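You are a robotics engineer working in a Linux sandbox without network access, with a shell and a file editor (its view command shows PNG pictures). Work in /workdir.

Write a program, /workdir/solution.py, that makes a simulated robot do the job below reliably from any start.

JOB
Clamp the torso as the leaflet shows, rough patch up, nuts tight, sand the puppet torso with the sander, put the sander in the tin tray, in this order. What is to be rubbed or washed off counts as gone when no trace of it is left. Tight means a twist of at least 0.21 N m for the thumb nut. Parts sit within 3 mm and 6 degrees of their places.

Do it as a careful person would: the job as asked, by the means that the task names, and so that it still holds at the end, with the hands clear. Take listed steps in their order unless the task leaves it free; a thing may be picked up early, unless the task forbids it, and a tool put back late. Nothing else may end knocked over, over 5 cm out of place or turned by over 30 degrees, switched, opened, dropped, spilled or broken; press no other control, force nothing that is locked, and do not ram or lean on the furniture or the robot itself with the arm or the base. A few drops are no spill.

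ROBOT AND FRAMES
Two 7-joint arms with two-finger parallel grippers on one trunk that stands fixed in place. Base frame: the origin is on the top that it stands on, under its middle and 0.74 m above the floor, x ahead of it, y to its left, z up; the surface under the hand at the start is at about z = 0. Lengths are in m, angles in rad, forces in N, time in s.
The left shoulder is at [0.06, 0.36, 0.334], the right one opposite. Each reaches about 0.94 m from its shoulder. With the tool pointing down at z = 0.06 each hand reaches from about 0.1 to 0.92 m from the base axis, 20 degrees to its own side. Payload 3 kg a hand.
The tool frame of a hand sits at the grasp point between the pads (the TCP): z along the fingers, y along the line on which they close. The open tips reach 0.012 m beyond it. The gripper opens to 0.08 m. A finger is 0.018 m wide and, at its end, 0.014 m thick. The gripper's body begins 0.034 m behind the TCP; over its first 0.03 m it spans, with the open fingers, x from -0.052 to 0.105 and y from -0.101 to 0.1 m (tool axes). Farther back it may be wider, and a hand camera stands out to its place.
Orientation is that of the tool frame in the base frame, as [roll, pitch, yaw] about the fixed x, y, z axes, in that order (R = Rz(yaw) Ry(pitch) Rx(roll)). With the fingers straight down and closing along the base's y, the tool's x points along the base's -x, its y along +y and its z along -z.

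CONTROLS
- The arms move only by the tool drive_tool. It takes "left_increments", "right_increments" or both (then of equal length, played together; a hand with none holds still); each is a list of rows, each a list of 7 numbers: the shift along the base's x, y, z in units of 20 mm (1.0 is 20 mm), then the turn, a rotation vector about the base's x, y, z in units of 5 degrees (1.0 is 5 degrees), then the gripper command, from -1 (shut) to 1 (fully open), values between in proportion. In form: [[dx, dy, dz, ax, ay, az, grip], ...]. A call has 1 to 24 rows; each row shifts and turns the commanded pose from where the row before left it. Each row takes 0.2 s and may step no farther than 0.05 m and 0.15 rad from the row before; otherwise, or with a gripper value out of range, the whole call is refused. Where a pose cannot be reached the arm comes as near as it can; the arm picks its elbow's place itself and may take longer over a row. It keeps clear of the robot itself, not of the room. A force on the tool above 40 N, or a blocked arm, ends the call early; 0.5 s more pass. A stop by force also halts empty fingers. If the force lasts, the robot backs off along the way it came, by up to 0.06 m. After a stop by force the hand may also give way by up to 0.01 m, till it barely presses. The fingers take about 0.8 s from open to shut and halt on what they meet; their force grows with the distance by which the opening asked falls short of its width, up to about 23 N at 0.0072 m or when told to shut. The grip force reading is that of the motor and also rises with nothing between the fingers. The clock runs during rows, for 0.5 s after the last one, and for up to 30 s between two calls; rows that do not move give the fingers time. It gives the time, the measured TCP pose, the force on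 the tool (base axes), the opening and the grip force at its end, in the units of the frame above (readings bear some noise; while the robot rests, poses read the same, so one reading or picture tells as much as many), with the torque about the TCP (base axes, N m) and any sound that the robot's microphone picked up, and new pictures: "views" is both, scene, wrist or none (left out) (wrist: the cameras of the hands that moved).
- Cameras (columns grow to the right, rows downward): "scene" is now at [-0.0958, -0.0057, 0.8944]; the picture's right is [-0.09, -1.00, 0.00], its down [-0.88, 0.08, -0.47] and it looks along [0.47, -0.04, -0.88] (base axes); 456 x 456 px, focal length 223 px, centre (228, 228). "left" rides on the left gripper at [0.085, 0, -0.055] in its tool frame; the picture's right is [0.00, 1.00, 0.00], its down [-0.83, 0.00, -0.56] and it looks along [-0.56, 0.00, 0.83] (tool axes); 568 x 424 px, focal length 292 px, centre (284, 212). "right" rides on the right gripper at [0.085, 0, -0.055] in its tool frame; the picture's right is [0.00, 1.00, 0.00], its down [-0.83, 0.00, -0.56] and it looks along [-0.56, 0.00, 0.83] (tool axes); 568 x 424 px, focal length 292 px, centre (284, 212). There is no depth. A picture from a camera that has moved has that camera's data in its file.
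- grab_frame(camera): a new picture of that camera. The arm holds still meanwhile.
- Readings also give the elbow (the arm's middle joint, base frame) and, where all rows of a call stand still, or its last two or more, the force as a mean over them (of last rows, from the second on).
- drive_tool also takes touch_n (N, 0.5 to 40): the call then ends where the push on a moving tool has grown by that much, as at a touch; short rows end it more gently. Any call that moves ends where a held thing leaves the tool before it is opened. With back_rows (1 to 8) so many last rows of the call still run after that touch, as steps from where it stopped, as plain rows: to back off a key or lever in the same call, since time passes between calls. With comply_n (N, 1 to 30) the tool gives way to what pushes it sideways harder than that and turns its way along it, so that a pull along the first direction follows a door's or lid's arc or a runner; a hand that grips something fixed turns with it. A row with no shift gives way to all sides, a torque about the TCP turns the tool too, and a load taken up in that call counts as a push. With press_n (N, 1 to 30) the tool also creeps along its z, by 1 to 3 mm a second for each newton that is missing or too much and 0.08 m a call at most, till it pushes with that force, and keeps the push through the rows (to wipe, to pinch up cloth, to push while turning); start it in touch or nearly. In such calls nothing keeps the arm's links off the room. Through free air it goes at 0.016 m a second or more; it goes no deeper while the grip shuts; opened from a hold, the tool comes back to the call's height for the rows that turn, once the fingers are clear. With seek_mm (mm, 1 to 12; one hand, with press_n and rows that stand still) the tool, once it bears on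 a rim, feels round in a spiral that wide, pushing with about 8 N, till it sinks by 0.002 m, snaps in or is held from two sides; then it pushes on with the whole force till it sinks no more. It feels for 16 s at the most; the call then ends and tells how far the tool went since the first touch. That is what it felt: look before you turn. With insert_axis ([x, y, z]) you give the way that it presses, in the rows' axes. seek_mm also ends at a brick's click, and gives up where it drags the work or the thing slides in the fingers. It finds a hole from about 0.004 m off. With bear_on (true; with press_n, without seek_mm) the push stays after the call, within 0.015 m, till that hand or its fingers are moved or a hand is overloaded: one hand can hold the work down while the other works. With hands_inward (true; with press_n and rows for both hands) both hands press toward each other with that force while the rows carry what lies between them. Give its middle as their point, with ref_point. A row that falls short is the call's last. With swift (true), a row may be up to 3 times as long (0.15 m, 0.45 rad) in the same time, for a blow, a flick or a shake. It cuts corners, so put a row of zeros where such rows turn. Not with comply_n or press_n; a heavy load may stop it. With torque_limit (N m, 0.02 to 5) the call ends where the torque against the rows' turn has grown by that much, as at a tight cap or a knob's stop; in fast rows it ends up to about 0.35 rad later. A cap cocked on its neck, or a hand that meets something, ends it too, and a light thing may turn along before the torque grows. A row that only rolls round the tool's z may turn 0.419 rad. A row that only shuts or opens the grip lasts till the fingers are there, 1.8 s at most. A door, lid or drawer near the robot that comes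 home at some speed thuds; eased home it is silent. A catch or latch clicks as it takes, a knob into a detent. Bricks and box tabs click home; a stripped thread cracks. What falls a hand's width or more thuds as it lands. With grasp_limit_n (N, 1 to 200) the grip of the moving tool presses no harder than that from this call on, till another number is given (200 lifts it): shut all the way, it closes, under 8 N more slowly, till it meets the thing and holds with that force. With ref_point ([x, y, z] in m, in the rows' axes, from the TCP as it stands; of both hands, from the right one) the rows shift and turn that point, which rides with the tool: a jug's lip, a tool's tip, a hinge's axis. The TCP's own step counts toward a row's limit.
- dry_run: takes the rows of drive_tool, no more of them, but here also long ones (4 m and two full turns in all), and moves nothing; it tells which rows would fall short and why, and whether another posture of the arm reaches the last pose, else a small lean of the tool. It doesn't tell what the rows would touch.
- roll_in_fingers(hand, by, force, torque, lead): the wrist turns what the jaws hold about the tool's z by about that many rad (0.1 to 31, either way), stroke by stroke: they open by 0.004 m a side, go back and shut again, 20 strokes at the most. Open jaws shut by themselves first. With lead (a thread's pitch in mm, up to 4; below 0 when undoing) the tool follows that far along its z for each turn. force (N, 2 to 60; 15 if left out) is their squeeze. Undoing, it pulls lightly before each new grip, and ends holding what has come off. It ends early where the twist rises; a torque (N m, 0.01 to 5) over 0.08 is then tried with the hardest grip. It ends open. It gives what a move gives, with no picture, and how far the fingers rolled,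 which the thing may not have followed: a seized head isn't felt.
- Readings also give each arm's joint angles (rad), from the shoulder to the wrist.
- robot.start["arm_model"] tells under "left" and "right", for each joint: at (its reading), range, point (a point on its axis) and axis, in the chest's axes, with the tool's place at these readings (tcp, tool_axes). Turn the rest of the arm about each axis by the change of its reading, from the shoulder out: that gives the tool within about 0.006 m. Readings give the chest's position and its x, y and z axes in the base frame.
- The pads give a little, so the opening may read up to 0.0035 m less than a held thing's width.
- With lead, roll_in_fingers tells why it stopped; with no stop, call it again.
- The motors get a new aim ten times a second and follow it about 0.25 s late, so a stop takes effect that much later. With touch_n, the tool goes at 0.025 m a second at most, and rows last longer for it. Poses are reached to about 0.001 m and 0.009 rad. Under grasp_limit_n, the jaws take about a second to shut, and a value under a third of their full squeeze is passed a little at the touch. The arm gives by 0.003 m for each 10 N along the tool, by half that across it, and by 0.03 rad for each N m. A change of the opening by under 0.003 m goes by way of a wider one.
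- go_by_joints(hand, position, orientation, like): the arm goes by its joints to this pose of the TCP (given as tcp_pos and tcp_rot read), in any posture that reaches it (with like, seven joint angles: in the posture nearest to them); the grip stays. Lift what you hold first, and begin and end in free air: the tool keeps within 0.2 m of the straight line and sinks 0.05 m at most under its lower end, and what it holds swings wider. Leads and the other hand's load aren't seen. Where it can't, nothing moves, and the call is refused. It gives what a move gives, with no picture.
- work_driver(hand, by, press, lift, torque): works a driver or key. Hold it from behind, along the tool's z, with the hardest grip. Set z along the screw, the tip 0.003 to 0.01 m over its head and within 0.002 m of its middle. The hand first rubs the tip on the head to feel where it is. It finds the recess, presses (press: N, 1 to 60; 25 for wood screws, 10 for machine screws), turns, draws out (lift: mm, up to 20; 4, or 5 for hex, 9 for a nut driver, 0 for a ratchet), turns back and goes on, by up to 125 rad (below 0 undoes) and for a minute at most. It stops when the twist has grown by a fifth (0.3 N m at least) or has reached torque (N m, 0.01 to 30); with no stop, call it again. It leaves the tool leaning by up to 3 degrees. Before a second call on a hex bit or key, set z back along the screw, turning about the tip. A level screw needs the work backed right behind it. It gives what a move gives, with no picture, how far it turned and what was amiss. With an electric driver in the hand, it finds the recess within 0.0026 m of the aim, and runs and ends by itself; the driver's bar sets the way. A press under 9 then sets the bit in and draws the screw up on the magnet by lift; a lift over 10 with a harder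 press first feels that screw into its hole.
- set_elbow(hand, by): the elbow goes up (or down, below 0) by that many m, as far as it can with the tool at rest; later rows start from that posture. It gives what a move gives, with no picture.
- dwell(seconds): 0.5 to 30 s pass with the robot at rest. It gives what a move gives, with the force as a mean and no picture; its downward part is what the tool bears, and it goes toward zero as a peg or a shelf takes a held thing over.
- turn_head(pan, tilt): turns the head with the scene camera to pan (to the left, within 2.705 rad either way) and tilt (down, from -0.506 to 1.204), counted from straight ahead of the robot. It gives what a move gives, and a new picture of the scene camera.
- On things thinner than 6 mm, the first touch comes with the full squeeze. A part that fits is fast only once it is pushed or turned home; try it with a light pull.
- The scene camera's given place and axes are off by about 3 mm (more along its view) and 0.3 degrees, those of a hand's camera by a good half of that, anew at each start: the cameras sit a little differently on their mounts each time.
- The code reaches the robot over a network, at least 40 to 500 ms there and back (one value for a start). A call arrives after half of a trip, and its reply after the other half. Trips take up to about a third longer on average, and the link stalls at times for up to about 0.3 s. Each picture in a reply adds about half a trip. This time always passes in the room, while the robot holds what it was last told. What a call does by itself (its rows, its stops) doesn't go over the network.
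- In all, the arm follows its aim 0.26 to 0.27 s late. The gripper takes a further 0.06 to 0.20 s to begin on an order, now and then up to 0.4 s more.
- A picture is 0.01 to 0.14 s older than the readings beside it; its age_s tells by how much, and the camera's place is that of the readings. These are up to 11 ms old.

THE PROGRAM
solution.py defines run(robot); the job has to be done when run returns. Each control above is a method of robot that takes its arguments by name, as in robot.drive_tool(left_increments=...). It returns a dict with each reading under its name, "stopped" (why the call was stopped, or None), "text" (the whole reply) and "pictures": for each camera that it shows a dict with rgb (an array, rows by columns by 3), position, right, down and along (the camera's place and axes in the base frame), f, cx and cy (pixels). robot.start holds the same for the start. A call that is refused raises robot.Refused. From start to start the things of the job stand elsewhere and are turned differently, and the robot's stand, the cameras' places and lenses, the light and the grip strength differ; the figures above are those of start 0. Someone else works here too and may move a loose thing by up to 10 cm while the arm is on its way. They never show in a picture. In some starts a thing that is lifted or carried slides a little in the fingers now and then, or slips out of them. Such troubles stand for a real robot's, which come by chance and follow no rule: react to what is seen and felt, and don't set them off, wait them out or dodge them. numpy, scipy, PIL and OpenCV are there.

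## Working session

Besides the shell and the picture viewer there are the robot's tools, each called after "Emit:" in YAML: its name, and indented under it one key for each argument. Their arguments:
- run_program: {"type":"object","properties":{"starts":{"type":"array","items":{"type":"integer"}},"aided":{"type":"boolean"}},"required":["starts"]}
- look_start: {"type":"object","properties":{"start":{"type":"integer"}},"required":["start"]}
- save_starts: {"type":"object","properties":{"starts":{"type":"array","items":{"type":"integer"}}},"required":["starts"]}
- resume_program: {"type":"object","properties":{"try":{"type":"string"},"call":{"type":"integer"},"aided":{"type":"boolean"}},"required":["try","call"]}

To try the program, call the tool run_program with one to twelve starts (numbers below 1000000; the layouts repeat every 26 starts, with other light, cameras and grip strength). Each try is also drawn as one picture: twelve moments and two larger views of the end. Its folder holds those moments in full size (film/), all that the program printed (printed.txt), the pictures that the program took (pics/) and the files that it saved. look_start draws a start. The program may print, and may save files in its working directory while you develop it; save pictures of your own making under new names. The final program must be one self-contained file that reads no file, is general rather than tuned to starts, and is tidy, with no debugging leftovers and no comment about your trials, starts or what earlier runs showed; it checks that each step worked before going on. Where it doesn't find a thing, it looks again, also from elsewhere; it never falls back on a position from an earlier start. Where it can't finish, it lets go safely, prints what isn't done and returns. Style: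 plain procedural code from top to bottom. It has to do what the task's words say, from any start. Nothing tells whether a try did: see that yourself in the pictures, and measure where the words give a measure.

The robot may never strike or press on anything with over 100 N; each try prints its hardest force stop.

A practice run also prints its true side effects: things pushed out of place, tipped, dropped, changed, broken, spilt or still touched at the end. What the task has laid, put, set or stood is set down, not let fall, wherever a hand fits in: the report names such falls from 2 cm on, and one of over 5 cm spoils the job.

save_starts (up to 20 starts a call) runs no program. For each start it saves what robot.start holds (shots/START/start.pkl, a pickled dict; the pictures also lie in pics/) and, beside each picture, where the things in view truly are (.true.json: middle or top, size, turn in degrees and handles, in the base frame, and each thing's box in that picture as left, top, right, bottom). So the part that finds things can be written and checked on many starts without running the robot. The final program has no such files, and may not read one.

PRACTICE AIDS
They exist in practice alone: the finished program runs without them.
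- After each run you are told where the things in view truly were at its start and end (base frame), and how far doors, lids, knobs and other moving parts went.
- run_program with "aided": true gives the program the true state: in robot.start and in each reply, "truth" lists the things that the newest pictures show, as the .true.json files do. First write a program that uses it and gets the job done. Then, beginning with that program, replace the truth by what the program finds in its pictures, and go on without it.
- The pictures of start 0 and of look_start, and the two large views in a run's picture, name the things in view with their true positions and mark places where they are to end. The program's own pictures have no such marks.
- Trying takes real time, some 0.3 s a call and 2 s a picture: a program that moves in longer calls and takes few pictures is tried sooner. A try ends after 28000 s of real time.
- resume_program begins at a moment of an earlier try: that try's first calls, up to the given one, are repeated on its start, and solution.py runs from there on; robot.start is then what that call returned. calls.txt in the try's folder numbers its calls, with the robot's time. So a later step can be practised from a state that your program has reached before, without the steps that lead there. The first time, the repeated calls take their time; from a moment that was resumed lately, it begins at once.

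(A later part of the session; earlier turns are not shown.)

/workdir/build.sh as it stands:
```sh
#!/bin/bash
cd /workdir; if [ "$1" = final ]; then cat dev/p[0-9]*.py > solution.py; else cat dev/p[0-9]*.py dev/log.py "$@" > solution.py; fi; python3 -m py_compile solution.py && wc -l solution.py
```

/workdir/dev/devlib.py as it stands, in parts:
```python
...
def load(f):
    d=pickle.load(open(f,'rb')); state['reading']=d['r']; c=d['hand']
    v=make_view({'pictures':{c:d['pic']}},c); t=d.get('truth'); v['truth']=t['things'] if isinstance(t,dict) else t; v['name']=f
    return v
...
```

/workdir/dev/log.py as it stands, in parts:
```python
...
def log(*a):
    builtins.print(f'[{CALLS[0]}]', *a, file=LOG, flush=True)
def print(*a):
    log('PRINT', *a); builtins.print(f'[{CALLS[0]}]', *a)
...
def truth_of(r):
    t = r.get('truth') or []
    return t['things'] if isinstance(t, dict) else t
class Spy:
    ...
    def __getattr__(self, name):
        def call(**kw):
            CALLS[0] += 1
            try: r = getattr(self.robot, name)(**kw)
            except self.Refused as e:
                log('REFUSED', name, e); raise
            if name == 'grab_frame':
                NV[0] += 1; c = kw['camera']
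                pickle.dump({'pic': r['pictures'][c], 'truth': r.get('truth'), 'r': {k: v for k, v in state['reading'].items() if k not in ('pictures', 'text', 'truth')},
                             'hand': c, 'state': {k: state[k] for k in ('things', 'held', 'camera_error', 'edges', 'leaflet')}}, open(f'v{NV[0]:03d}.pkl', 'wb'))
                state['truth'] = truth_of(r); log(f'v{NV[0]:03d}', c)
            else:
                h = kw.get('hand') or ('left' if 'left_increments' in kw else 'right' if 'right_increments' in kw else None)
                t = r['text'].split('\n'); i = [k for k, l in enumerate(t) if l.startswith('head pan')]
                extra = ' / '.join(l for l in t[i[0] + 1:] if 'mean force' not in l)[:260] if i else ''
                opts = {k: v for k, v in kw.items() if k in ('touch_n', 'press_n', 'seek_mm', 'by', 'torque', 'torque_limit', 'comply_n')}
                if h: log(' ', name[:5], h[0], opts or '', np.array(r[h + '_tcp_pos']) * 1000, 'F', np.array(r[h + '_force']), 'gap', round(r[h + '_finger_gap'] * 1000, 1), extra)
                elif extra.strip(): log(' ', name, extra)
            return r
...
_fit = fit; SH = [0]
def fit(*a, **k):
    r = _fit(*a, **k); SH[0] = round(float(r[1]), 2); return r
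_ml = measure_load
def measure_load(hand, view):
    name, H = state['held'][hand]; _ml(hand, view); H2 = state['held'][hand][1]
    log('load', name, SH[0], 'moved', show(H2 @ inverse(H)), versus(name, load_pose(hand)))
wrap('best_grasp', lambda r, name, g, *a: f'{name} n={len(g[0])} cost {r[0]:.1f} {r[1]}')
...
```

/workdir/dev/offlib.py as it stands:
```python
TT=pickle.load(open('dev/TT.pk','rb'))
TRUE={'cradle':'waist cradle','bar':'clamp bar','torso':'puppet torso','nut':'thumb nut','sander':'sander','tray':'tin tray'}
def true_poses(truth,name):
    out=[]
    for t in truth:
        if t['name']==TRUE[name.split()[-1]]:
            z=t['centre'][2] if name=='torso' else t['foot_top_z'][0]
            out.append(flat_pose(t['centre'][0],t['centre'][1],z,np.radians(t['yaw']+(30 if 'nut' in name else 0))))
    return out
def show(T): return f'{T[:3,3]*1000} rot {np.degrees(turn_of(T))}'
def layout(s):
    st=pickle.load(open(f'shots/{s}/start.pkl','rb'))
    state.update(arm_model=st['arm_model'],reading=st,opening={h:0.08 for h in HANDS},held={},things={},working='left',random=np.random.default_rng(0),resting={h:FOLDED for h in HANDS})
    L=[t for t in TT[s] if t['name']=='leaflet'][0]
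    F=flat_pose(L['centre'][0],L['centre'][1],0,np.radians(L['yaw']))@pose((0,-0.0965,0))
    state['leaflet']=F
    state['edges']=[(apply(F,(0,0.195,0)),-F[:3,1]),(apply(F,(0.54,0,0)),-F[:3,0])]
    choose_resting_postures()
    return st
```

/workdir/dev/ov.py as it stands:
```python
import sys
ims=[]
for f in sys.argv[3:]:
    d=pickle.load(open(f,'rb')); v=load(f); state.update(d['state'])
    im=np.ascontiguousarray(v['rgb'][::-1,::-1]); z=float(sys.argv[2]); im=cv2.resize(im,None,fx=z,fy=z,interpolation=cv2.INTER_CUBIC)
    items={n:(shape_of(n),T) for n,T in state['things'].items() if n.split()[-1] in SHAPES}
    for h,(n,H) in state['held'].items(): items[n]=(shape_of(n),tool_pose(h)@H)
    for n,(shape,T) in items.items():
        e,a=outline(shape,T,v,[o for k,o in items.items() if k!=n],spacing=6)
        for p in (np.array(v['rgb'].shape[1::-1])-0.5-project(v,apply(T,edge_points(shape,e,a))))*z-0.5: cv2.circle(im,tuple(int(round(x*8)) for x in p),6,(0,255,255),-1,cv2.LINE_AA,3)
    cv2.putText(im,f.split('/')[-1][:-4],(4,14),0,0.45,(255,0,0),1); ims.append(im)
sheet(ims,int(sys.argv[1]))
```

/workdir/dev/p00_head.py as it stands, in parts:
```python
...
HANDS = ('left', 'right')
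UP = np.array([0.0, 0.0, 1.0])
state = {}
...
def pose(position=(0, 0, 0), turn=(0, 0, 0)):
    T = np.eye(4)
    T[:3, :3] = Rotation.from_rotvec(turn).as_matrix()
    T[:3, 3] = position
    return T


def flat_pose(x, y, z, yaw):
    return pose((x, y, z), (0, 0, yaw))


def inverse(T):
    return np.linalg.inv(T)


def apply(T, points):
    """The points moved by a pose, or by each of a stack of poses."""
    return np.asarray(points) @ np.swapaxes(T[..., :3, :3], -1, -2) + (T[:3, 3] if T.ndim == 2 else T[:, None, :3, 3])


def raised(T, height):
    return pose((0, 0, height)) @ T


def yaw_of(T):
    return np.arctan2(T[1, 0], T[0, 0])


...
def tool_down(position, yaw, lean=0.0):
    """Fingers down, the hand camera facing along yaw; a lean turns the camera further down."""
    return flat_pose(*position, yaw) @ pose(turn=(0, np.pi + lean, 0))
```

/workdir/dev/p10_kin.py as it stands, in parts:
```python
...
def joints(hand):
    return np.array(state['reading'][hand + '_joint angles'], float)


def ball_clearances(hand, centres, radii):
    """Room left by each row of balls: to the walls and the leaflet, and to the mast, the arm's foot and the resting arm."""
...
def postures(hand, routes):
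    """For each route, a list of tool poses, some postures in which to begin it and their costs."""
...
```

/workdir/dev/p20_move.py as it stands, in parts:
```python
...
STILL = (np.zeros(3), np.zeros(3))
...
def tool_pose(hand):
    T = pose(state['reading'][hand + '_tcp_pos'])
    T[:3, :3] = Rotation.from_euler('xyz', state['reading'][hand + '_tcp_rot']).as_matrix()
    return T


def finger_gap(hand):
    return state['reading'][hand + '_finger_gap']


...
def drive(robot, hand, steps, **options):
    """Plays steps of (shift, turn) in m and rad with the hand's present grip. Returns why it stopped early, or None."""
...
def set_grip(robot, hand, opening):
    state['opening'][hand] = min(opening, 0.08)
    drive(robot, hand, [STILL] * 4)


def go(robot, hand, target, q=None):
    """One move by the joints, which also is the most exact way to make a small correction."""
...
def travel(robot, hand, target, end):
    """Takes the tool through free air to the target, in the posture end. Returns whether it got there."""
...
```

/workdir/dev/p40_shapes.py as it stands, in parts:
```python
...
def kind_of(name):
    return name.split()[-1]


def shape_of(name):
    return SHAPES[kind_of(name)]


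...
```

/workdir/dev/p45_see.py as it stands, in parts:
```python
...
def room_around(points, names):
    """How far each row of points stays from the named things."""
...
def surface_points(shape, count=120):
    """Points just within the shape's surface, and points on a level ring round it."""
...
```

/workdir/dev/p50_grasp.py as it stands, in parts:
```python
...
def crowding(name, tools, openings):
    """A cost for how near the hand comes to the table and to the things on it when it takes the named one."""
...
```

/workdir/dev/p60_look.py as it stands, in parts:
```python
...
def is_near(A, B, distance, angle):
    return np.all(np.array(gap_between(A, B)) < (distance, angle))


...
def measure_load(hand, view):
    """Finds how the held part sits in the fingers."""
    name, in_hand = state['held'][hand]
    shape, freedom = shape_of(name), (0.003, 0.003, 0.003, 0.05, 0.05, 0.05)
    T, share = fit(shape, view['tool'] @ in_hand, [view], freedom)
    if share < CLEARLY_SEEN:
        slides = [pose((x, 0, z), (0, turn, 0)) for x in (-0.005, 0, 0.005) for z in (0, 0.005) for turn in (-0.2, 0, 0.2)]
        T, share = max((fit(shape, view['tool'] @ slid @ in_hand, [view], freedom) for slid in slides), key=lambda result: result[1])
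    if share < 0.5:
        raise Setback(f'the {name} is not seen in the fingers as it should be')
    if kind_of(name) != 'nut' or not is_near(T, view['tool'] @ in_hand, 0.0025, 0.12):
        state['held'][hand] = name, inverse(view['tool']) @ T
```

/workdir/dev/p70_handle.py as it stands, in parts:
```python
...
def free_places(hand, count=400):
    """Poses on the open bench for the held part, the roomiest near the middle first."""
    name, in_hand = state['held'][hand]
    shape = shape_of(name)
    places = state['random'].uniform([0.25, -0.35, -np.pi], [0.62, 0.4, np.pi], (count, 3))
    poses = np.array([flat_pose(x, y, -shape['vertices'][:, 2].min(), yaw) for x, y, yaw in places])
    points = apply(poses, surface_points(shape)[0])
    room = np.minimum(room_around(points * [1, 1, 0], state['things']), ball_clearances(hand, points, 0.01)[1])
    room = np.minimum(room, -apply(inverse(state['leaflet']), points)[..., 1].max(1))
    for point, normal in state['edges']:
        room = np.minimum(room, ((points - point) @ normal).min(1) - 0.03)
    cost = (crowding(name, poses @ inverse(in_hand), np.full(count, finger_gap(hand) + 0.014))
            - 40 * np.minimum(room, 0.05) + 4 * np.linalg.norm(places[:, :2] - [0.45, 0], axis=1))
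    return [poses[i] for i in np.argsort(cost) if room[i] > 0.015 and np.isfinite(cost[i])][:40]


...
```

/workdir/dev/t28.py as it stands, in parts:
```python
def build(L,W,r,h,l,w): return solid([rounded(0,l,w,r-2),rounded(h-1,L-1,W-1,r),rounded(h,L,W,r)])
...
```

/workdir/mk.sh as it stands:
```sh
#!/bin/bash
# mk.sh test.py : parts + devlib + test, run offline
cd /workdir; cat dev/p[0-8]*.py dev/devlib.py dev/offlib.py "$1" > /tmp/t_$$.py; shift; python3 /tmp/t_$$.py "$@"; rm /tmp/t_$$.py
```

```bash
cd /workdir
cut -c1-210 runs/023_start0/log.txt | grep -v "go_by\|  v0" | head -130
```

```text
[0] ===== find the things t 0.0 cpu 1
[5] v001 left
[8] v002 left
[11] v003 left
[11] search jig 0.84 [349.4 -54.    0. ] r[ -0.   -0.  -99.3] 
[11] search jig 0.41 [343.  -52.1   0. ] r[ -0.   -0.  -95.8] 
[11] search cradle 0.96 [261.6 109.1   0. ] r[  0.    0.  108.6] 
[11] search bar 0.9 [ 150.5 -119.1    0. ] r[  0.    0.  131.7] 
[11] search bar 0.98 [ 147.7 -117.8    0. ] r[  0.    0.  131.5] 
[11] search sander 0.88 [ 239.8 -213.3    0. ] r[  0.    0.  -35.7] 
[11] search sander 0.85 [ 237.8 -212.     0. ] r[  0.    0.  143.9] 
[11] search tray 0.76 [ 385.  -408.2    0. ] r[  0.    0.  112.6] 
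[11] search tray 0.9 [ 382.4 -406.7    0. ] r[  0.    0.  -66.9] 
[11] search torso 0.63 [418.5 273.3  29.9] r[  0.8   1.2 -94.2] 
[11] search torso 0.93 [418.7 272.2  30.6] r[ -0.8  -2.9 -95.8] 
[11] search rest 0.79 [419.3 278.8   0. ] r[ 0.   0.  84.3] 
[11] search first nut 0.97 [ 196.1 -289.6    0. ] r[  0.    0.  -17.7] 
[11] search second nut 0.93 [194.5  37.5   0. ] r[  0.    0.  106.9] 
[11] ===== put the cradle on the studs t 19.6 cpu 13
[11] best_grasp cradle n=4 cost 0.9 right
[16] v004 right
[19] v005 right
[22] v006 right
[22] calibrate right 0.86 jig [349.7 -55.    0. ] r[ -0.   -0.  -99.5] cam [ 0.7 -0.1  1.7] r[-0.   0.1  0. ]
[24]   drive r  [227.4  97.6 171. ] F [0.1 0.5 0.2] gap 44.0 
[26] v007 right
[26] search cradle 0.98 [262.7 107.9   0. ] r[  0.    0.  -71.5] err [ 0.7 -1.1  0. ] yaw -72/-71.0 tilt 0/0
[29] v008 right
[30]   drive r {'touch_n': 6} [228.4  96.8  35.1] F [-0.8  0.1  0.2] gap 44.0 
[32]   drive r  [228.7  96.   35.5] F [0.2 0.6 0.2] gap 25.4 
[33]   drive r  [228.5  95.9 154.6] F [ 0.2 -0.1 -0.5] gap 25.4 
[35] v009 right
[35] load cradle 0.97 moved [ 0.6  1.1 -0.3] r[-0.  -0.3 -0.4] err [ 1.6 -0.1  0.5] yaw 109/-71.0 tilt 0/0
[38] v010 right
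[38] load cradle 0.95 moved [ 0.2 -0.2 -0.2] r[ 0.  0. -0.] err [ 1.5 -0.8  0.6] yaw 80/-99.0 tilt 0/0
[41] v011 right
[41] load cradle 0.93 moved [-0.  -0.3  0. ] r[-0.   0.   0.1] err [ 1.5 -1.3  0.2] yaw 80/-99.0 tilt 0/0
[44] v012 right
[44] load cradle 0.92 moved [-0.1  0.   0.2] r[-0. -0.  0.] err [ 1.4 -1.2 -0.2] yaw 80/-99.0 tilt 0/0
[45]   drive r {'touch_n': 4} [320.6  -4.9 101.3] F [ 0.4  0.9 -0.2] gap 25.4 stopped in row 12 (right hand): the force on the tool changed by as much as was asked; the commanded pose now lies on the row's line
[46]   drive r {'touch_n': 4} [321.   -4.6  71.4] F [ 0.3  0.2 -0.3] gap 25.4 stopped in row 12 (right hand): the force on the tool changed by as much as was asked; the commanded pose now lies on the row's line
[47]   drive r {'touch_n': 4} [321.2  -5.   59.2] F [ 0.  -0.1 -0.9] gap 25.4 
[48]   drive r  [321.2  -5.1  59.3] F [-0.8  0.8  0.3] gap 39.3 
[49]   drive r  [321.4  -3.7 141.3] F [-0.1  0.6 -0.2] gap 39.3 
[51] v013 right
[51] check cradle 0.96 [-45.8   0.1  18.9] r[ -0.2  -0.5 179.7] err [ 0.6 -0.3  0.9] yaw 80/-100.0 tilt 0/0
[51] ===== lay the torso in the cradle t 88.1 cpu 19
[51] best_grasp torso n=2 cost 1.1 left
[57] v014 left
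[60] v015 left
[63] v016 left
[63] calibrate left 0.83 jig [348.4 -54.3   0. ] r[ -0.   -0.  -99.3] cam [-1.4 -0.4 -0.4] r[0.1 0.1 0. ]
[65]   drive l  [420.6 292.2 172. ] F [ 0.3 -0.2  0.7] gap 76.1 
[67] v017 left
[67] search torso 0.86 [417.7 271.6  31.2] r[ -0.8  -0.8 -95.8] err [-1.3  0.6  0.2] yaw -96/-96.0 tilt 1/1
[70] v018 left
[71]   drive l {'touch_n': 6} [420.  291.7  37.8] F [ 0.3 -0.2 -0.2] gap 76.1 
[73]   drive l  [419.9 291.7  38. ] F [ 0.  -0.2  0.6] gap 59.3 
[74]   drive l  [419.8 291.6 156.8] F [ 0.5  0.4 -2.1] gap 57.2 
[76] v019 left
[76] load torso 0.08 moved [-2.9 -0.7 -0.4] r[0.3 3.5 0. ] err [-1.3  1.4  0.5] yaw -96/-96.0 tilt 3/3
[79] v020 left
[79] load torso 0.1 moved [-0.1 -0.1  0.4] r[-0.4  0.  -0.1] err [-0.3  1.1  0. ] yaw -99/-99.0 tilt 0/1
[82] v021 left
[82] load torso 0.17 moved [ 0.2  0.  -0.2] r[-0.2  0.   0.1] err [-0.7  1.4  0.1] yaw -99/-99.0 tilt 0/0
[85] v022 left
[85] load torso 0.17 moved [ 0.  -0.4 -0.1] r[-0.  -0.1  0. ] err [-0.9  1.5  0.8] yaw -99/-99.0 tilt 0/0
[86]   drive l {'touch_n': 4} [353.  -36.6  58.5] F [-0.7 -0.2  1.7] gap 57.2 stopped in row 10 (left hand): the force on the tool changed by as much as was asked; the commanded pose now lies on the row's line,
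[87]   drive l  [352.9 -36.6  58.4] F [-0.3 -0.5  0.6] gap 71.2 
[88]   drive l  [353.2 -36.2 138.7] F [ 1.   0.1 -0.6] gap 71.2 
[90] v023 left
[90] check torso 0.82 [ 5.1  0.5 52.1] r[-0.2  0.5 -0.2] err [-0.7  1.   0.1] yaw -100/-99.0 tilt 0/0
[90] ===== put the bar over the torso t 149.6 cpu 30
[90] best_grasp bar n=4 cost 1.4 left
[92]   drive l  [ 120.5 -141.7  161.8] F [ 0.4 -0.2 -0.1] gap 44.3 
[94] v024 left
[94] search bar 0.97 [ 150.1 -119.5    0. ] r[  0.    0.  -48.5] err [-0.9  0.5  0. ] yaw -48/132.0 tilt 0/0
[97] v025 left
[98]   drive l {'touch_n': 6} [ 122.5 -143.    26.3] F [0.1 1.3 0.4] gap 44.3 
[100]   drive l  [ 122.7 -143.1   26.7] F [-1.5  1.   0.5] gap 25.3 
[101]   drive l  [ 123.8 -141.7  146.5] F [ 0.8 -0.1 -0.3] gap 25.3 
[103] v026 left
[103] load bar 0.79 moved [-0.3 -1.   0. ] r[ 0.4 -0.3  0.3] err [-0.3  0.5 -0.6] yaw 131/131.0 tilt 0/0
[106] v027 left
[106] load bar 0.76 moved [-0.6  0.6 -0.4] r[-0.1  0.1  0.1] err [0.  0.2 0.3] yaw 80/81.0 tilt 0/0
[109] v028 left
[109] load bar 0.83 moved [-0.3  0.1  0.5] r[-0.2 -0.1 -0.1] err [-1.   0.6 -0.1] yaw 81/81.0 tilt 0/0
[112] v029 left
[112] load bar 0.79 moved [ 0.   0.1 -0. ] r[-0.  0. -0.] err [-1.1  0.2 -0.2] yaw 80/81.0 tilt 0/1
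[115] v030 left
[115] load bar 0.77 moved [ 0.1  0.1 -0.2] r[-0.1  0.  -0. ] err [-1.3  0.2  0.3] yaw 81/81.0 tilt 1/0
[116]   drive l {'touch_n': 4} [322.1  -5.   81.8] F [ 0.   1.  -0.1] gap 25.3 stopped in row 16 (left hand): the force on the tool changed by as much as was asked; the commanded pose now lies on the row's line
[117]   drive l {'touch_n': 4} [322.5  -4.7  78.6] F [-0.2  0.4  0.8] gap 25.3 
[118]   drive l  [322.2  -4.7  77.6] F [-0.2  0.   0.4] gap 39.1 
[119]   drive l  [321.1  -3.7 141.5] F [-0.1 -0.2 -0.3] gap 39.1 
[121] v031 left
[121] check bar 0.94 [-45.1   0.9  52.6] r[ -0.3  -2.6 180. ] err [-1.6 -0.1  0.6] yaw 81/81.0 tilt 2/0
[121] ===== screw on the first nut t 187.7 cpu 33
[121] best_grasp first nut n=6 cost inf left
[121] best_grasp first nut n=900 cost 3.8 left
[126]   drive l  [ 196.4 -289.5  151.2] F [ 0.3 -0.2  0.3] gap 53.1 
[128] v032 left
[128] search first nut 0.97 [ 196.  -289.1    0. ] r[ 0.   0.  41.1] err [-1.  -0.1 -0.5] yaw 41/11.0 tilt 0/0
[131] v033 left
[132]   drive l {'touch_n': 6} [ 195.6 -289.    16.6] F [-0.3  0.9 -0.1] gap 53.1 
[134]   drive l  [ 196.3 -288.9   15.8] F [ 0.3 -0.3 -0.3] gap 31.3 
[135]   drive l  [ 194.9 -288.5  136.2] F [ 0.2 -0.6  0.4] gap 31.3 
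[137] v034 left
[137] load first nut 0.27 moved [ 1.7 -0.9 -0.4] r[ 0.4  8.3 -0.4] err [ 1.4  2.4 -0.6] yaw -31/11.0 tilt 8/0
[137] PRINT Setback in "screw on the first nut": there is no free place for the first nut
[138]   drive l  [ 195.  -288.9  144.5] F [-0.1  0.1 -0.4] gap 31.3 
[138] PRINT Setback in "screw on the first nut": there is no free place for the first nut
[139]   drive l  [ 195.1 -288.8  145.4] F [ 0.4 -0.3 -0.3] gap 31.3 
[139] PRINT Setback in "screw on the first nut": there is no free place for the first nut
[139] PRINT Setback in "screw on the first nut": there is no free place for the first nut
[139] PRINT Setback in "screw on the first nut": there is no free place for the first nut
[139] PRINT Setback in "screw on the first nut": there is no free place for the first nut
[139] ===== let go safely t 209.8 cpu 38
[139] PRINT Setback in "let go safely": there is no free place for the first nut
[139] PRINT Setback in "let go safely": there is no free place for the first nut
[139] PRINT Setback in "let go safely": there is no free place for the first nut
[139] PRINT Setback in "let go safely": there is no free place for the first nut
[139] PRINT Setback in "let go safely": there is no free place for the first nut
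[139] PRINT Setback in "let go safely": there is no free place for the first nut
[139] PRINT Not done: screw on the first nut; screw on the second nut; tighten the first nut; tighten the second nut; sand the rough patch; put the sander in the tray; take the hands clear
```

```bash
cd /workdir && cat >> dev/offlib.py <<'EOF'
def restore(f):
    """state as it was at a saved view"""
    d=os.path.dirname(f); s=sorted(glob.glob(d+'/state*.pk'),key=lambda x:int(x.split('state')[-1][:-3]))[-1]
    state.update(pickle.load(open(s,'rb'))); v=load(f); state.update(pickle.load(open(f,'rb'))['state']); return v
EOF
cat > dev/t29.py <<'EOF'
v=restore('runs/023_start0/v034.pkl'); hand='left'; count=400
name, in_hand = state['held'][hand]; shape = shape_of(name)
places = state['random'].uniform([0.25, -0.35, -np.pi], [0.62, 0.4, np.pi], (count, 3))
poses = np.array([flat_pose(x, y, -shape['vertices'][:, 2].min(), yaw) for x, y, yaw in places])
points = apply(poses, surface_points(shape)[0])
for n in state['things']: print(n,np.percentile(room_around(points*[1,1,0],[n]),[0,50,100]))
print(np.percentile(ball_clearances(hand, points, 0.01)[1],[0,50,100]))
EOF
./mk.sh dev/t29.py; ./mk.sh dev/ov.py 2 1.2 runs/023_start0/v034.pkl runs/023_start0/v030.pkl
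```

```text
jig [0.     0.0967 0.3637]
sander [0.     0.2597 0.661 ]
tray [0.     0.2882 0.7075]
rest [0.     0.1785 0.5252]
second nut [0.034  0.2658 0.4688]
cradle [0.0184 0.1661 0.417 ]
torso [0.0279 0.1304 0.4003]
bar [0.0493 0.1656 0.4158]
[0.0647 0.2926 0.5235]
```

View /workdir/v/a.png

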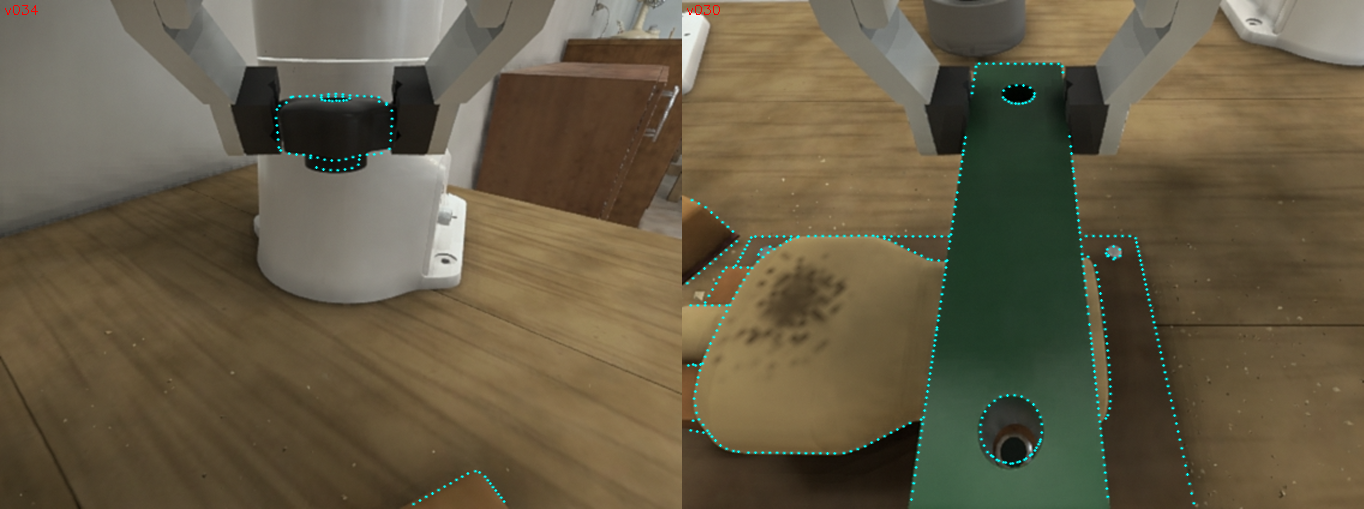

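```bash
cd /workdir && python3 - <<'EOF'
s=open('dev/p60_look.py').read()
s=s.replace("""    shape, freedom = shape_of(name), (0.003, 0.003, 0.003, 0.05, 0.05, 0.05)
""","""    if kind_of(name) == 'nut':
        return
    shape, freedom = shape_of(name), (0.003, 0.003, 0.003, 0.05, 0.05, 0.05)
""").replace("""    if kind_of(name) != 'nut' or not is_near(T, view['tool'] @ in_hand, 0.0025, 0.12):
        state['held'][hand] = name, inverse(view['tool']) @ T
""","""    state['held'][hand] = name, inverse(view['tool']) @ T
""")
open('dev/p60_look.py','w').write(s)
s=open('dev/p70_handle.py').read()
s=s.replace("""    cost = (crowding(name, poses @ inverse(in_hand), np.full(count, finger_gap(hand) + 0.014))
""","""    cost = (np.minimum(10, crowding(name, poses @ inverse(in_hand), np.full(count, finger_gap(hand) + 0.014)))
""").replace(" if room[i] > 0.015 and np.isfinite(cost[i])]"," if room[i] > 0.015]")
open('dev/p70_handle.py','w').write(s)
s=open('dev/log.py').read()
s=s.replace("r = _fit(*a, **k); SH[0] = round(float(r[1]), 2); return r","r = _fit(*a, **k); SH[0] = round(float(r[1]), 2); SH.append(SH[0]); return r").replace("""name, H = state['held'][hand]; _ml(hand, view); H2""","""name, H = state['held'][hand]; del SH[1:]; _ml(hand, view); H2""").replace("log('load', name, SH[0],","log('load', name, max(SH[1:], default=0),")
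s=s.replace("[:260] if i else ''","[:260].replace('the force on the tool changed by as much as was asked', 'TOUCH').split('; the commanded pose')[0] if i else ''")
open('dev/log.py','w').write(s)
EOF
./build.sh
```

```text
1428 solution.py
```

Emit:
run_program:
  starts: [0]
  aided: true

```text
start 0: the program ran to its end; ended at 867 s after 303 calls; force stops 0; side effects: none; picture: runs/024_start0/film.png
truly, at the start (base frame, m): waist cradle middle [0.262, 0.109, 0.017], turned -71.0 degrees; puppet torso middle [0.419, 0.271, 0.031], turned -96.0 degrees; clamp bar middle [0.151, -0.12, 0.013], turned 132.0 degrees; thumb nut middle [0.195, 0.037, 0.009], turned -43.0 degrees; thumb nut middle [0.197, -0.289, 0.009], turned 11.0 degrees; sander middle [0.24, -0.214, 0.016], turned 145.0 degrees; jig tray top [0.386, -0.406, 0.004], turned -67.0 degrees; leaflet middle [0.623, -0.128, 0.133], turned -98.0 degrees; tin tray middle [0.386, -0.406, 0.009], turned -67.0 degrees; torso rest middle [0.419, 0.272, 0.014], turned -96.0 degrees
truly, at the end (base frame, m): waist cradle middle [0.357, -0.01, 0.035], turned -99.0 degrees; puppet torso middle [0.349, -0.057, 0.052], turned -99.0 degrees; clamp bar middle [0.357, -0.011, 0.065], turned 80.0 degrees; thumb nut middle [0.315, -0.004, 0.086], turned -88.0 degrees; thumb nut middle [0.398, -0.017, 0.086], turned -51.0 degrees; sander middle [0.388, -0.406, 0.02], turned -97.0 degrees; jig tray top [0.386, -0.406, 0.004], turned -67.0 degrees
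[303] The torso is clamped and sanded, and the sander is in the tray.
```

```bash
cd /workdir; cut -c1-200 runs/024_start0/log.txt | grep -v "go_by\|  v0" | sed -n '/first nut t/,$p' | grep -v "\] v0"
```

```text
[122] ===== screw on the first nut t 178.0 cpu 26
[122] best_grasp first nut n=6 cost 0.7 right
[127]   drive r  [194.4  37.2 148.7] F [ 0.2 -0.3  0.3] gap 48.4 
[129] search first nut 0.98 [195.6  36.1   0. ] r[  -0.    -0.  -133.3] err [ 0.6 -0.9 -0.5] yaw -133/-43.0 tilt 0/0
[133]   drive r {'touch_n': 6} [196.6  35.6  13.8] F [-0.2  0.2  0.3] gap 48.4 
[135]   drive r  [195.5  36.5  13.9] F [ 0.1 -0.6  0. ] gap 31.2 
[136]   drive r  [194.6  37.4 134.4] F [ 0.1 -0.2 -0.3] gap 31.2 
[138] load first nut 0 moved [0. 0. 0.] r[-0. -0.  0.] err [ 0.6  0.4 -0.4] yaw 47/-43.0 tilt 0/0
[141] load first nut 0 moved [0. 0. 0.] r[-0. -0.  0.] err [0.6 0.1 0.1] yaw 21/-70.0 tilt 0/0
[144] load first nut 0 moved [0. 0. 0.] r[-0. -0.  0.] err [ 0.6 -0.1 -0.2] yaw 20/-70.0 tilt 0/0
[145]   drive r {'press_n': 5, 'seek_mm': 3} [315.8  -3.3  99.8] F [0.8 0.1 0. ] gap 31.2 stopped in row 4 (right hand): it sank and bears again, or is held from two sides
[146]   drive r {'press_n': 3, 'torque_limit': 0.15} [315.7  -3.8  99.5] F [-1.3 -3.2  4.4] gap 31.2 
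[147]   roll_ r {'by': 20, 'torque': 0.32} [315.4  -3.4  97. ] F [ 0.4  0.5 -0.2] gap 48.5 fingers rolled: 19.548 / strokes: 7
[148]   roll_ r {'by': 20, 'torque': 0.32} [315.5  -4.   94.7] F [ 0.4 -0.5  0.3] gap 48.5 fingers rolled: 15.708 / strokes: 6
[149]   roll_ r {'by': 20, 'torque': 0.32} [315.5  -3.5  94.4] F [ 0.3 -0.4 -0.8] gap 48.8 fingers rolled: 2.618 / strokes: 3 / stopped: the twist at the wrist rose to the torque asked for
[150]   drive r  [315.8  -4.1 141.1] F [ 0.   0.5 -0.5] gap 50.0 
[150] ===== screw on the second nut t 382.4 cpu 29
[150] best_grasp second nut n=6 cost inf left
[150] best_grasp second nut n=900 cost 4.3 left
[157]   drive l  [ 196.5 -288.9  152.5] F [-0.4  0.3 -1.2] gap 58.4 
[159] search second nut 0.9 [ 195.9 -288.7    0. ] r[  0.    0.  104.3] err [-1.1  0.3 -0.5] yaw 104/11.0 tilt 0/0
[163]   drive l {'touch_n': 6} [ 196.7 -288.4   17.4] F [ 0.1 -0.1  0.3] gap 58.4 
[165]   drive l  [ 195.8 -288.4   17.5] F [-0.1  0.9 -1.1] gap 31.0 
[166]   drive l  [ 195.5 -287.5  137.9] F [-0.2  0.7 -0.4] gap 31.0 
[168] load second nut 0 moved [0. 0. 0.] r[ 0.  0. -0.] err [-0.8 -0.7 -0.1] yaw -159/11.0 tilt 0/0
[168] best_grasp second nut n=6 cost 0.7 left
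[168] best_grasp second nut n=6 cost 0.8 left
[168] best_grasp second nut n=6 cost 0.9 left
[168] best_grasp second nut n=6 cost 1.0 left
[168] best_grasp second nut n=6 cost 0.9 left
[168] best_grasp second nut n=6 cost 1.3 right
[168] best_grasp second nut n=6 cost 1.0 left
[168] best_grasp second nut n=6 cost 1.0 left
[172] load second nut 0 moved [0. 0. 0.] r[ 0.  0. -0.] err [-0.2  0.3  0.3] yaw -171/-1.0 tilt 0/0
[174]   drive l {'touch_n': 3} [355.  126.3  17.4] F [ 0.5  0.9 -0.5] gap 31.0 stopped in row 6 (left hand): TOUCH
[175]   drive l  [354.3 126.5  17.5] F [-0.1  0.1  0.5] gap 44.7 
[176]   drive l  [355.3 127.4 140.7] F [ 0.5  0.3 -0.8] gap 44.7 
[176] best_grasp second nut n=6 cost 0.7 left
[178]   drive l  [354.8 126.5 148.8] F [0.  0.2 0.4] gap 48.0 
[180] search second nut 0.98 [353.5 126.7   0. ] r[ 0.   0.  88.5] err [-0.5  0.7 -0.5] yaw 89/-1.0 tilt 0/0
[180] best_grasp second nut n=6 cost 0.7 left
[182]   drive l  [353.4 126.8 148.7] F [ 0.4  0.3 -0.6] gap 48.0 
[184] search second nut 1.0 [353.3 127.    0. ] r[ 0.   0.  89.5] err [-0.7  1.  -0.5] yaw 89/-1.0 tilt 0/0
[188]   drive l {'touch_n': 6} [353.2 127.5  14.1] F [ 0.4 -0.1  0.8] gap 48.0 
[190]   drive l  [352.9 126.6  14.5] F [-0.4  0.   0.7] gap 30.9 
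[191]   drive l  [351.7 126.5 134.3] F [ 0.2 -0.7  0. ] gap 30.9 
[193] load second nut 0 moved [-0.  0.  0.] r[ 0. -0. -0.] err [-0.7 -0.3  0.1] yaw -150/-1.0 tilt 0/0
[196] load second nut 0 moved [-0.  0.  0.] r[ 0. -0. -0.] err [-0.3 -0.3 -0.5] yaw -160/-10.0 tilt 0/0
[199] load second nut 0 moved [-0.  0.  0.] r[ 0. -0. -0.] err [-0.5  0.  -0.3] yaw -159/-10.0 tilt 0/0
[202] load second nut 0 moved [-0.  0.  0.] r[ 0. -0. -0.] err [-0.9 -0.7 -0.3] yaw -160/-10.0 tilt 0/0
[203]   drive l {'press_n': 5, 'seek_mm': 3} [396.4 -17.7  99.7] F [-0.1 -0.8 -0.6] gap 30.9 stopped in row 4 (left hand): it sank and bears again, or is held from two sides
[204]   drive l {'press_n': 3, 'torque_limit': 0.15} [397.3 -16.1  99.4] F [1.9 5.3 2.9] gap 30.9 
[205]   roll_ l {'by': 20, 'torque': 0.32} [398.3 -17.   96.7] F [ 0.6  0.1 -0.4] gap 48.0 fingers rolled: 19.722 / strokes: 7
[206]   roll_ l {'by': 20, 'torque': 0.32} [398.2 -16.9  94.1] F [-0.6  0.1 -0.3] gap 48.0 fingers rolled: 15.708 / strokes: 6
[207]   roll_ l {'by': 20, 'torque': 0.32} [398.3 -17.1  94.1] F [-0.3  0.3 -0.1] gap 48.0 fingers rolled: 1.466 / strokes: 3 / stopped: the twist at the wrist rose to the torque asked for
[208]   drive l  [397.1 -16.  139.9] F [0.4 0.  0.7] gap 50.1 
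[208] ===== tighten the first nut t 636.2 cpu 46
[208] best_grasp first nut n=6 cost 0.6 right
[213]   drive r  [313.3  -4.  142.2] F [ 0.   0.3 -0.1] gap 47.9 
[215]   drive r {'touch_n': 4} [313.1  -5.1  92.2] F [-0.2 -0.1 -0.5] gap 47.9 
[216]   roll_ r {'by': 20, 'torque': 0.32} [315.2  -3.5  92.9] F [-0.2 -1.2  0.2] gap 48.4 fingers rolled: 2.042 / strokes: 3 / stopped: the twist at the wrist rose to the torque asked for
[217]   drive r  [316.   -3.9 140.6] F [ 0.3 -0.4  0.3] gap 50.1 
[217] ===== tighten the second nut t 679.6 cpu 47
[217] best_grasp second nut n=6 cost 0.8 right
[219]   drive r  [396.9 -17.  142.2] F [-0.2  1.3  0.2] gap 48.3 
[221]   drive r {'touch_n': 4} [395.9 -17.7  93. ] F [0.3 0.1 0.5] gap 48.3 
[222]   roll_ r {'by': 20, 'torque': 0.32} [398.6 -16.6  95.4] F [ 0.   0.1 -0.3] gap 48.8 fingers rolled: 4.451 / strokes: 4 / stopped: the twist at the wrist rose to the torque asked for
[223]   drive r  [397.8 -16.7 139.6] F [ 0.4 -0.1  0.8] gap 49.9 
[223] ===== sand the rough patch t 729.7 cpu 47
[223] best_grasp sander n=2 cost 4.5 left
[223] best_grasp sander n=900 cost 1.4 left
[228]   drive l  [ 243.5 -203.9  160.4] F [0.2 0.  0.1] gap 62.2 
[230] search sander 0.93 [ 238.6 -214.9    0. ] r[  0.    0.  144.5] err [-1.4 -0.9 -0.3] yaw 145/145.0 tilt 0/0
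[234]   drive l {'touch_n': 6} [ 245.  -207.    24.8] F [-0.2  0.2 -0.1] gap 62.2 
[236]   drive l  [ 245.  -206.4   25.9] F [-0.4  0.6  0.5] gap 40.6 
[237]   drive l  [ 244.6 -207.1  144.9] F [1.  0.1 0.3] gap 40.6 
[239] load sander 0.89 moved [ 0.5 -0.7 -0.9] r[0.4 0.4 0.7] err [-0.3  0.2  0.5] yaw -42/138.0 tilt 1/0
[239] best_grasp sander n=2 cost 0.8 left
[239] best_grasp sander n=2 cost 1.1 left
[239] best_grasp sander n=2 cost 0.9 left
[239] best_grasp sander n=2 cost 0.8 left
[239] best_grasp sander n=2 cost 1.2 left
[239] best_grasp sander n=2 cost 0.8 left
[239] best_grasp sander n=2 cost 0.9 left
[239] best_grasp sander n=2 cost 0.9 left
[242] load sander 0.76 moved [-1.   0.8  0. ] r[-0.8  0.6 -0.1] err [ 1.  -0.6  0.5] yaw 49/-131.0 tilt 1/1
[244]   drive l {'touch_n': 3} [402.  127.4  26.1] F [0.1 0.4 0.2] gap 40.6 stopped in row 6 (left hand): TOUCH
[245]   drive l  [402.  128.3  25.8] F [-0.8  0.2  0.3] gap 54.8 
[246]   drive l  [401.  129.6 139.2] F [ 0.  -0.6  0.6] gap 54.8 
[246] best_grasp sander n=2 cost 3.1 right
[251]   drive r  [410.3 120.6 156.9] F [-0.3 -0.6  0.2] gap 60.0 
[253] search sander 0.88 [408.9 122.2   1.1] r[   0.1    0.2 -130.8] err [-0.1  0.2  0.8] yaw -131/-131.0 tilt 0/0
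[257]   drive r {'touch_n': 6} [408.9 122.   21.3] F [-0.6  0.  -0.1] gap 60.0 
[259]   drive r  [408.4 122.3  22.6] F [ 0.4  0.4 -0.3] gap 40.5 
[260]   drive r  [406.3 121.5 141.7] F [ 0.8  0.2 -0.4] gap 40.5 
[262] load sander 0.76 moved [-0.9  0.4  0.4] r[-0.1  1.2 -0.2] err [-0.5  0.7  0.2] yaw 49/-131.0 tilt 1/0
[265] load sander 0.76 moved [-0.7 -0.8  0.1] r[-0.1  0.   0. ] err [0.3 1.8 0.3] yaw -9/171.0 tilt 0/1
[267]   drive r {'touch_n': 2} [342.1 -85.1  97.8] F [-1.  -0.5  0.2] gap 40.5 stopped in row 4 (right hand): TOUCH
[268]   drive r {'press_n': 6} [342.2 -84.9  97.6] F [-1.6 -1.9  7.6] gap 40.5 
[269]   drive r {'press_n': 6} [341.9 -84.   97.3] F [-0.1  2.4  5.4] gap 40.5 
[270]   drive r  [340.7 -85.4 164.8] F [ 0.4  0.8 -0.2] gap 40.5 
[272] load sander 0.81 moved [0.7 0.2 0. ] r[ 0.5  0.3 -0. ] err [0.1 1.5 0.5] yaw -9/171.0 tilt 1/1
[274]   drive r {'touch_n': 2} [342.3 -83.   97.8] F [ 0.3  0.2 -0.3] gap 40.5 stopped in row 4 (right hand): TOUCH
[275]   drive r {'press_n': 6} [342.7 -82.8  97.6] F [-1.5 -0.5  8.1] gap 40.5 
[276]   drive r {'press_n': 6} [343.  -81.5  97.4] F [-0.6  1.5  5. ] gap 40.5 
[277]   drive r  [340.9 -82.2 165.6] F [-0.2 -0.8  0.1] gap 40.5 
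[279] load sander 0.77 moved [-0.6 -0.4 -0.3] r[-0.5  0.5  0.4] err [0.9 1.9 0.4] yaw -9/171.0 tilt 1/1
[281]   drive r {'touch_n': 2} [343.4 -84.   97.6] F [0.  1.2 0.2] gap 40.5 stopped in row 4 (right hand): TOUCH
[282]   drive r {'press_n': 6} [343.6 -84.   97.5] F [-0.6 -0.1  5.6] gap 40.5 
[283]   drive r {'press_n': 6} [343.8 -83.5  97.3] F [0.6 1.4 5. ] gap 40.5 
[284]   drive r  [342.1 -85.  166.4] F [-0.8  0.5 -0.2] gap 40.5 
[286] load sander 0.76 moved [0.2 0.2 0.1] r[-0.1  0.8 -0.1] err [0.8 1.2 0.2] yaw -9/171.0 tilt 1/1
[288]   drive r {'touch_n': 2} [343.8 -84.4  97.2] F [-0.8  0.7  0.5] gap 40.5 stopped in row 4 (right hand): TOUCH
[289]   drive r {'press_n': 6} [344.5 -83.7  97.1] F [-1.1 -0.5  8. ] gap 40.5 
[290]   drive r {'press_n': 6} [344.9 -82.3  97.2] F [-0.3  2.1  4.7] gap 40.5 
[291]   drive r  [345.  -84.3 165.4] F [ 0.5 -0.3 -0.6] gap 40.5 
[293] ===== put the sander in the tray t 847.0 cpu 60
[296] load sander 0.96 moved [ 2.4  1.  -0.3] r[-0.1 -0.8  0.1] err [ 0.8 -0.4  0.8] yaw 82/-98.0 tilt 1/1
[296] search tray 0.89 [ 389.4 -407.1    0. ] r[  0.    0.  112.5] err [ 3.4 -1.1  0. ] yaw 113/-67.0 tilt 0/0
[298]   drive r {'touch_n': 3} [ 387.7 -405.3   26.3] F [0.3 0.5 0.6] gap 40.7 stopped in row 6 (right hand): TOUCH
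[299]   drive r  [ 387.5 -406.6   26.5] F [-0.2  0.9 -0.2] gap 54.6 
[300]   drive r  [ 388.8 -406.9  139.6] F [ 0.   0.1 -0.1] gap 54.6 
[302] ===== take the hands clear t 861.9 cpu 62
[303] PRINT The torso is clamped and sanded, and the sander is in the tray.
```

```bash
cd /workdir && cat > dev/r1.py <<'EOF'
def restore(robot, f):
    state.update(pickle.load(open(f, 'rb'))); state['reading'] = robot.start; state['aim'] = {h: tool_pose(h) for h in HANDS}
def nut_yaw(robot, hand):
    r = robot.grab_frame(camera=hand); p = tool_pose(hand)[:3, 3]
    t = min([t for t in truth_of(r) if t['name'] == 'thumb nut'], key=lambda t: np.linalg.norm(t['centre'] - p))
    return t['yaw'], t['centre'], t['tilt']
def run(robot):
    restore(robot, '/workdir/runs/024_start0/state208.pk'); hand = 'left'; state['opening'][hand] = 0.048
    np.set_printoptions(precision=3)
    builtins.print(joints(hand), nut_yaw(robot, hand))
    back = 1.5 - joints(hand)[6]
    drive(robot, hand, [(np.zeros(3), UP * back / 8)] * 8); builtins.print(joints(hand), nut_yaw(robot, hand))
    go(robot, hand, pose(np.array([0.3982, -0.0170, 0.0925])) @ tool_down((0, 0, 0), yaw_of(tool_pose(hand)) + np.pi))
    set_grip(robot, hand, 0)
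    for k in range(26):
        r = state['reading']
        builtins.print(k, round(np.degrees(yaw_of(tool_pose(hand)))), r['left_ft_torque'], r['left_force'], r['left_finger_gap'], r['left_gripper_force'], nut_yaw(robot, hand)[0] if k % 2 == 0 else '', [l for l in r['text'].split('\n') if 'heard' in l or 'stopped' in l])
        drive(robot, hand, [(np.zeros(3), -UP * 0.12), STILL, STILL])
EOF
./build.sh dev/r1.py; grep -n "^20[5-9] " runs/024_start0/calls.txt
```

```text
1446 solution.py
205:205 634.5 s roll_in_fingers
206:206 636.2 s drive_tool
207:207 638.9 s go_by_joints
208:208 641.9 s go_by_joints
209:209 643.7 s go_by_joints
```

Emit:
resume_program:
  try: "024_start0"
  call: 207
  aided: true

```text
start 0: the program crashed; ended at 637 s after 2 calls; force stops 0; side effects: none; picture: runs/025_start0/film.png
truly, at the start (base frame, m): waist cradle middle [0.262, 0.109, 0.017], turned -71.0 degrees; puppet torso middle [0.419, 0.271, 0.031], turned -96.0 degrees; clamp bar middle [0.151, -0.12, 0.013], turned 132.0 degrees; thumb nut middle [0.195, 0.037, 0.009], turned -43.0 degrees; thumb nut middle [0.197, -0.289, 0.009], turned 11.0 degrees; sander middle [0.24, -0.214, 0.016], turned 145.0 degrees; jig tray top [0.386, -0.406, 0.004], turned -67.0 degrees; leaflet middle [0.623, -0.128, 0.133], turned -98.0 degrees; tin tray middle [0.386, -0.406, 0.009], turned -67.0 degrees; torso rest middle [0.419, 0.272, 0.014], turned -96.0 degrees
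truly, at the end (base frame, m): waist cradle middle [0.356, -0.01, 0.035], turned -99.0 degrees; puppet torso middle [0.348, -0.06, 0.052], turned -99.0 degrees; clamp bar middle [0.357, -0.01, 0.065], turned 81.0 degrees; thumb nut middle [0.315, -0.004, 0.086], turned -87.0 degrees; thumb nut middle [0.398, -0.017, 0.086], turned -29.0 degrees; sander middle [0.24, -0.214, 0.016], turned 145.0 degrees; jig tray top [0.386, -0.406, 0.004], turned -67.0 degrees; torso rest middle [0.419, 0.272, 0.014], turned -96.0 degrees; leaflet middle [0.623, -0.128, 0.133], turned -98.0 degrees
[-0.016  0.063  0.356  2.075 -0.358  1.379 -1.021] (-29.0, [0.398, -0.017, 0.086], 0)
Traceback (most recent call last):
  File "solution.py", line 1440, in run
    drive(robot, hand, [(np.zeros(3), UP * back / 8)] * 8); builtins.print(joints(hand), nut_yaw(robot, hand))
    ~~~~~^^^^^^^^^^^^^^^^^^^^^^^^^^^^^^^^^^^^^^^^^^^^^^^^^
  File "solution.py", line 236, in drive
    stopped = keep(robot.drive_tool(**{hand + '_increments': np.array(rows).tolist()}, **options))['stopped']
                   ~~~~~~~~~~~~~~~~^^^^^^^^^^^^^^^^^^^^^^^^^^^^^^^^^^^^^^^^^^^^^^^^^^^^^^^^^^^^^^
Refused: row 1 steps farther than a row can; nothing moved
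```

```bash
cd /workdir && python3 - <<'EOF'
s=open('dev/r1.py').read()
a=s.index("    back = 1.5"); b=s.index("    set_grip(robot, hand, 0)")
s=s[:a]+"""    Ts=[tool_down((0.3980,-0.0170,0.0925),np.radians(-29+30+60*k)) for k in range(6)]
    q,c=postures(hand,[[raised(T,0.05),T] for T in Ts]); c=c+3*np.abs(q[...,6]-1.5); i,j=np.unravel_index(c.argmin(),c.shape)
    builtins.print(travel(robot,hand,raised(Ts[i],0.05),q[i,j])); go(robot,hand,raised(Ts[i],0.02)); go(robot,hand,Ts[i])
"""+s[b:]
open('dev/r1.py','w').write(s)
EOF
./build.sh dev/r1.py
```

```text
1446 solution.py
```

Emit:
resume_program:
  try: "024_start0"
  call: 207
  aided: true

```text
start 0: the program ran to its end; ended at 677 s after 44 calls; force stops 0; side effects: jig nut1 is still touched; picture: runs/026_start0/film.png
truly, at the start (base frame, m): waist cradle middle [0.262, 0.109, 0.017], turned -71.0 degrees; puppet torso middle [0.419, 0.271, 0.031], turned -96.0 degrees; clamp bar middle [0.151, -0.12, 0.013], turned 132.0 degrees; thumb nut middle [0.195, 0.037, 0.009], turned -43.0 degrees; thumb nut middle [0.197, -0.289, 0.009], turned 11.0 degrees; sander middle [0.24, -0.214, 0.016], turned 145.0 degrees; jig tray top [0.386, -0.406, 0.004], turned -67.0 degrees; leaflet middle [0.623, -0.128, 0.133], turned -98.0 degrees; tin tray middle [0.386, -0.406, 0.009], turned -67.0 degrees; torso rest middle [0.419, 0.272, 0.014], turned -96.0 degrees
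truly, at the end (base frame, m): waist cradle middle [0.356, -0.01, 0.035], turned -99.0 degrees; puppet torso middle [0.348, -0.06, 0.052], turned -99.0 degrees; clamp bar middle [0.357, -0.01, 0.065], turned 81.0 degrees; thumb nut middle [0.315, -0.004, 0.086], turned -87.0 degrees; thumb nut middle [0.398, -0.017, 0.086], turned -37.0 degrees; sander middle [0.24, -0.214, 0.016], turned 145.0 degrees; jig tray top [0.386, -0.406, 0.004], turned -67.0 degrees; leaflet middle [0.623, -0.128, 0.133], turned -98.0 degrees; torso rest middle [0.419, 0.272, 0.014], turned -96.0 degrees; tin tray middle [0.386, -0.406, 0.009], turned -67.0 degrees
[-0.016  0.063  0.356  2.075 -0.358  1.379 -1.021] (-29.0, [0.398, -0.017, 0.086], 0)
True
0 -119 [0.09, 0.18, -0.04] [0.9, -0.6, 0.5] 0.031 22.8 -29.0 []
1 -126 [-0.05, -0.13, 0.1] [-0.9, 1.2, 1.3] 0.0311 23.2  []
2 -132 [-0.1, -0.01, 0.27] [3.5, 1.3, 0.2] 0.0311 22.9 -30.0 []
3 -139 [0.12, 0.11, 0.25] [-1.0, -2.0, 0.6] 0.0311 23.0  []
4 -146 [-0.11, -0.15, 0.18] [0.2, -0.1, -0.9] 0.0311 23.4 -34.0 []
5 -153 [-0.14, -0.11, 0.09] [2.2, -2.0, -0.2] 0.0311 22.8  []
6 -160 [-0.15, -0.03, 0.3] [4.5, -2.2, -0.9] 0.0311 23.4 -34.0 []
7 -167 [0.14, -0.01, 0.24] [0.7, 0.3, 0.5] 0.0309 22.7  []
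8 -174 [-0.01, 0.08, 0.14] [0.3, -3.7, 0.2] 0.0309 22.8 -35.0 []
9 179 [0.0, 0.11, 0.13] [2.5, -5.7, -0.5] 0.0311 23.3  []
10 173 [0.0, 0.0, 0.19] [2.3, -3.1, 0.2] 0.0311 23.4 -35.0 []
11 166 [-0.05, 0.08, 0.2] [0.4, -0.2, 0.7] 0.031 22.6  []
12 159 [-0.08, 0.02, -0.05] [0.8, 1.6, -2.1] 0.031 23.2 -35.0 []
13 152 [0.07, -0.11, 0.19] [-0.2, 2.8, -2.0] 0.0308 22.3  []
14 145 [-0.07, 0.06, 0.12] [0.5, 1.2, -1.0] 0.0312 22.3 -35.0 []
15 138 [-0.12, 0.11, 0.05] [3.6, 1.8, -0.1] 0.0312 22.8  []
16 131 [-0.14, 0.19, 0.24] [1.4, 3.4, -0.4] 0.0309 23.1 -36.0 []
17 125 [0.05, -0.12, 0.09] [0.8, -0.4, -1.6] 0.031 23.2  []
18 118 [0.03, -0.09, 0.14] [-0.6, 0.6, 0.1] 0.0313 22.8 -36.0 []
19 111 [0.09, -0.24, 0.16] [0.2, -1.8, -0.2] 0.0308 23.1  []
20 104 [-0.02, 0.19, 0.31] [0.9, 2.1, 0.2] 0.0308 23.4 -36.0 []
21 96 [0.0, 0.11, 0.2] [0.9, -1.3, 0.2] 0.0309 23.0  []
22 90 [-0.01, 0.31, 0.08] [-0.4, -2.0, 0.8] 0.031 23.8 -36.0 []
23 83 [-0.06, -0.27, 0.27] [-0.6, 3.0, 0.3] 0.031 23.3  []
24 76 [0.02, -0.19, 0.03] [-1.6, 1.5, 2.1] 0.031 23.3 -37.0 []
25 69 [-0.01, 0.11, 0.13] [1.3, -0.3, -1.9] 0.0309 23.2  []
```

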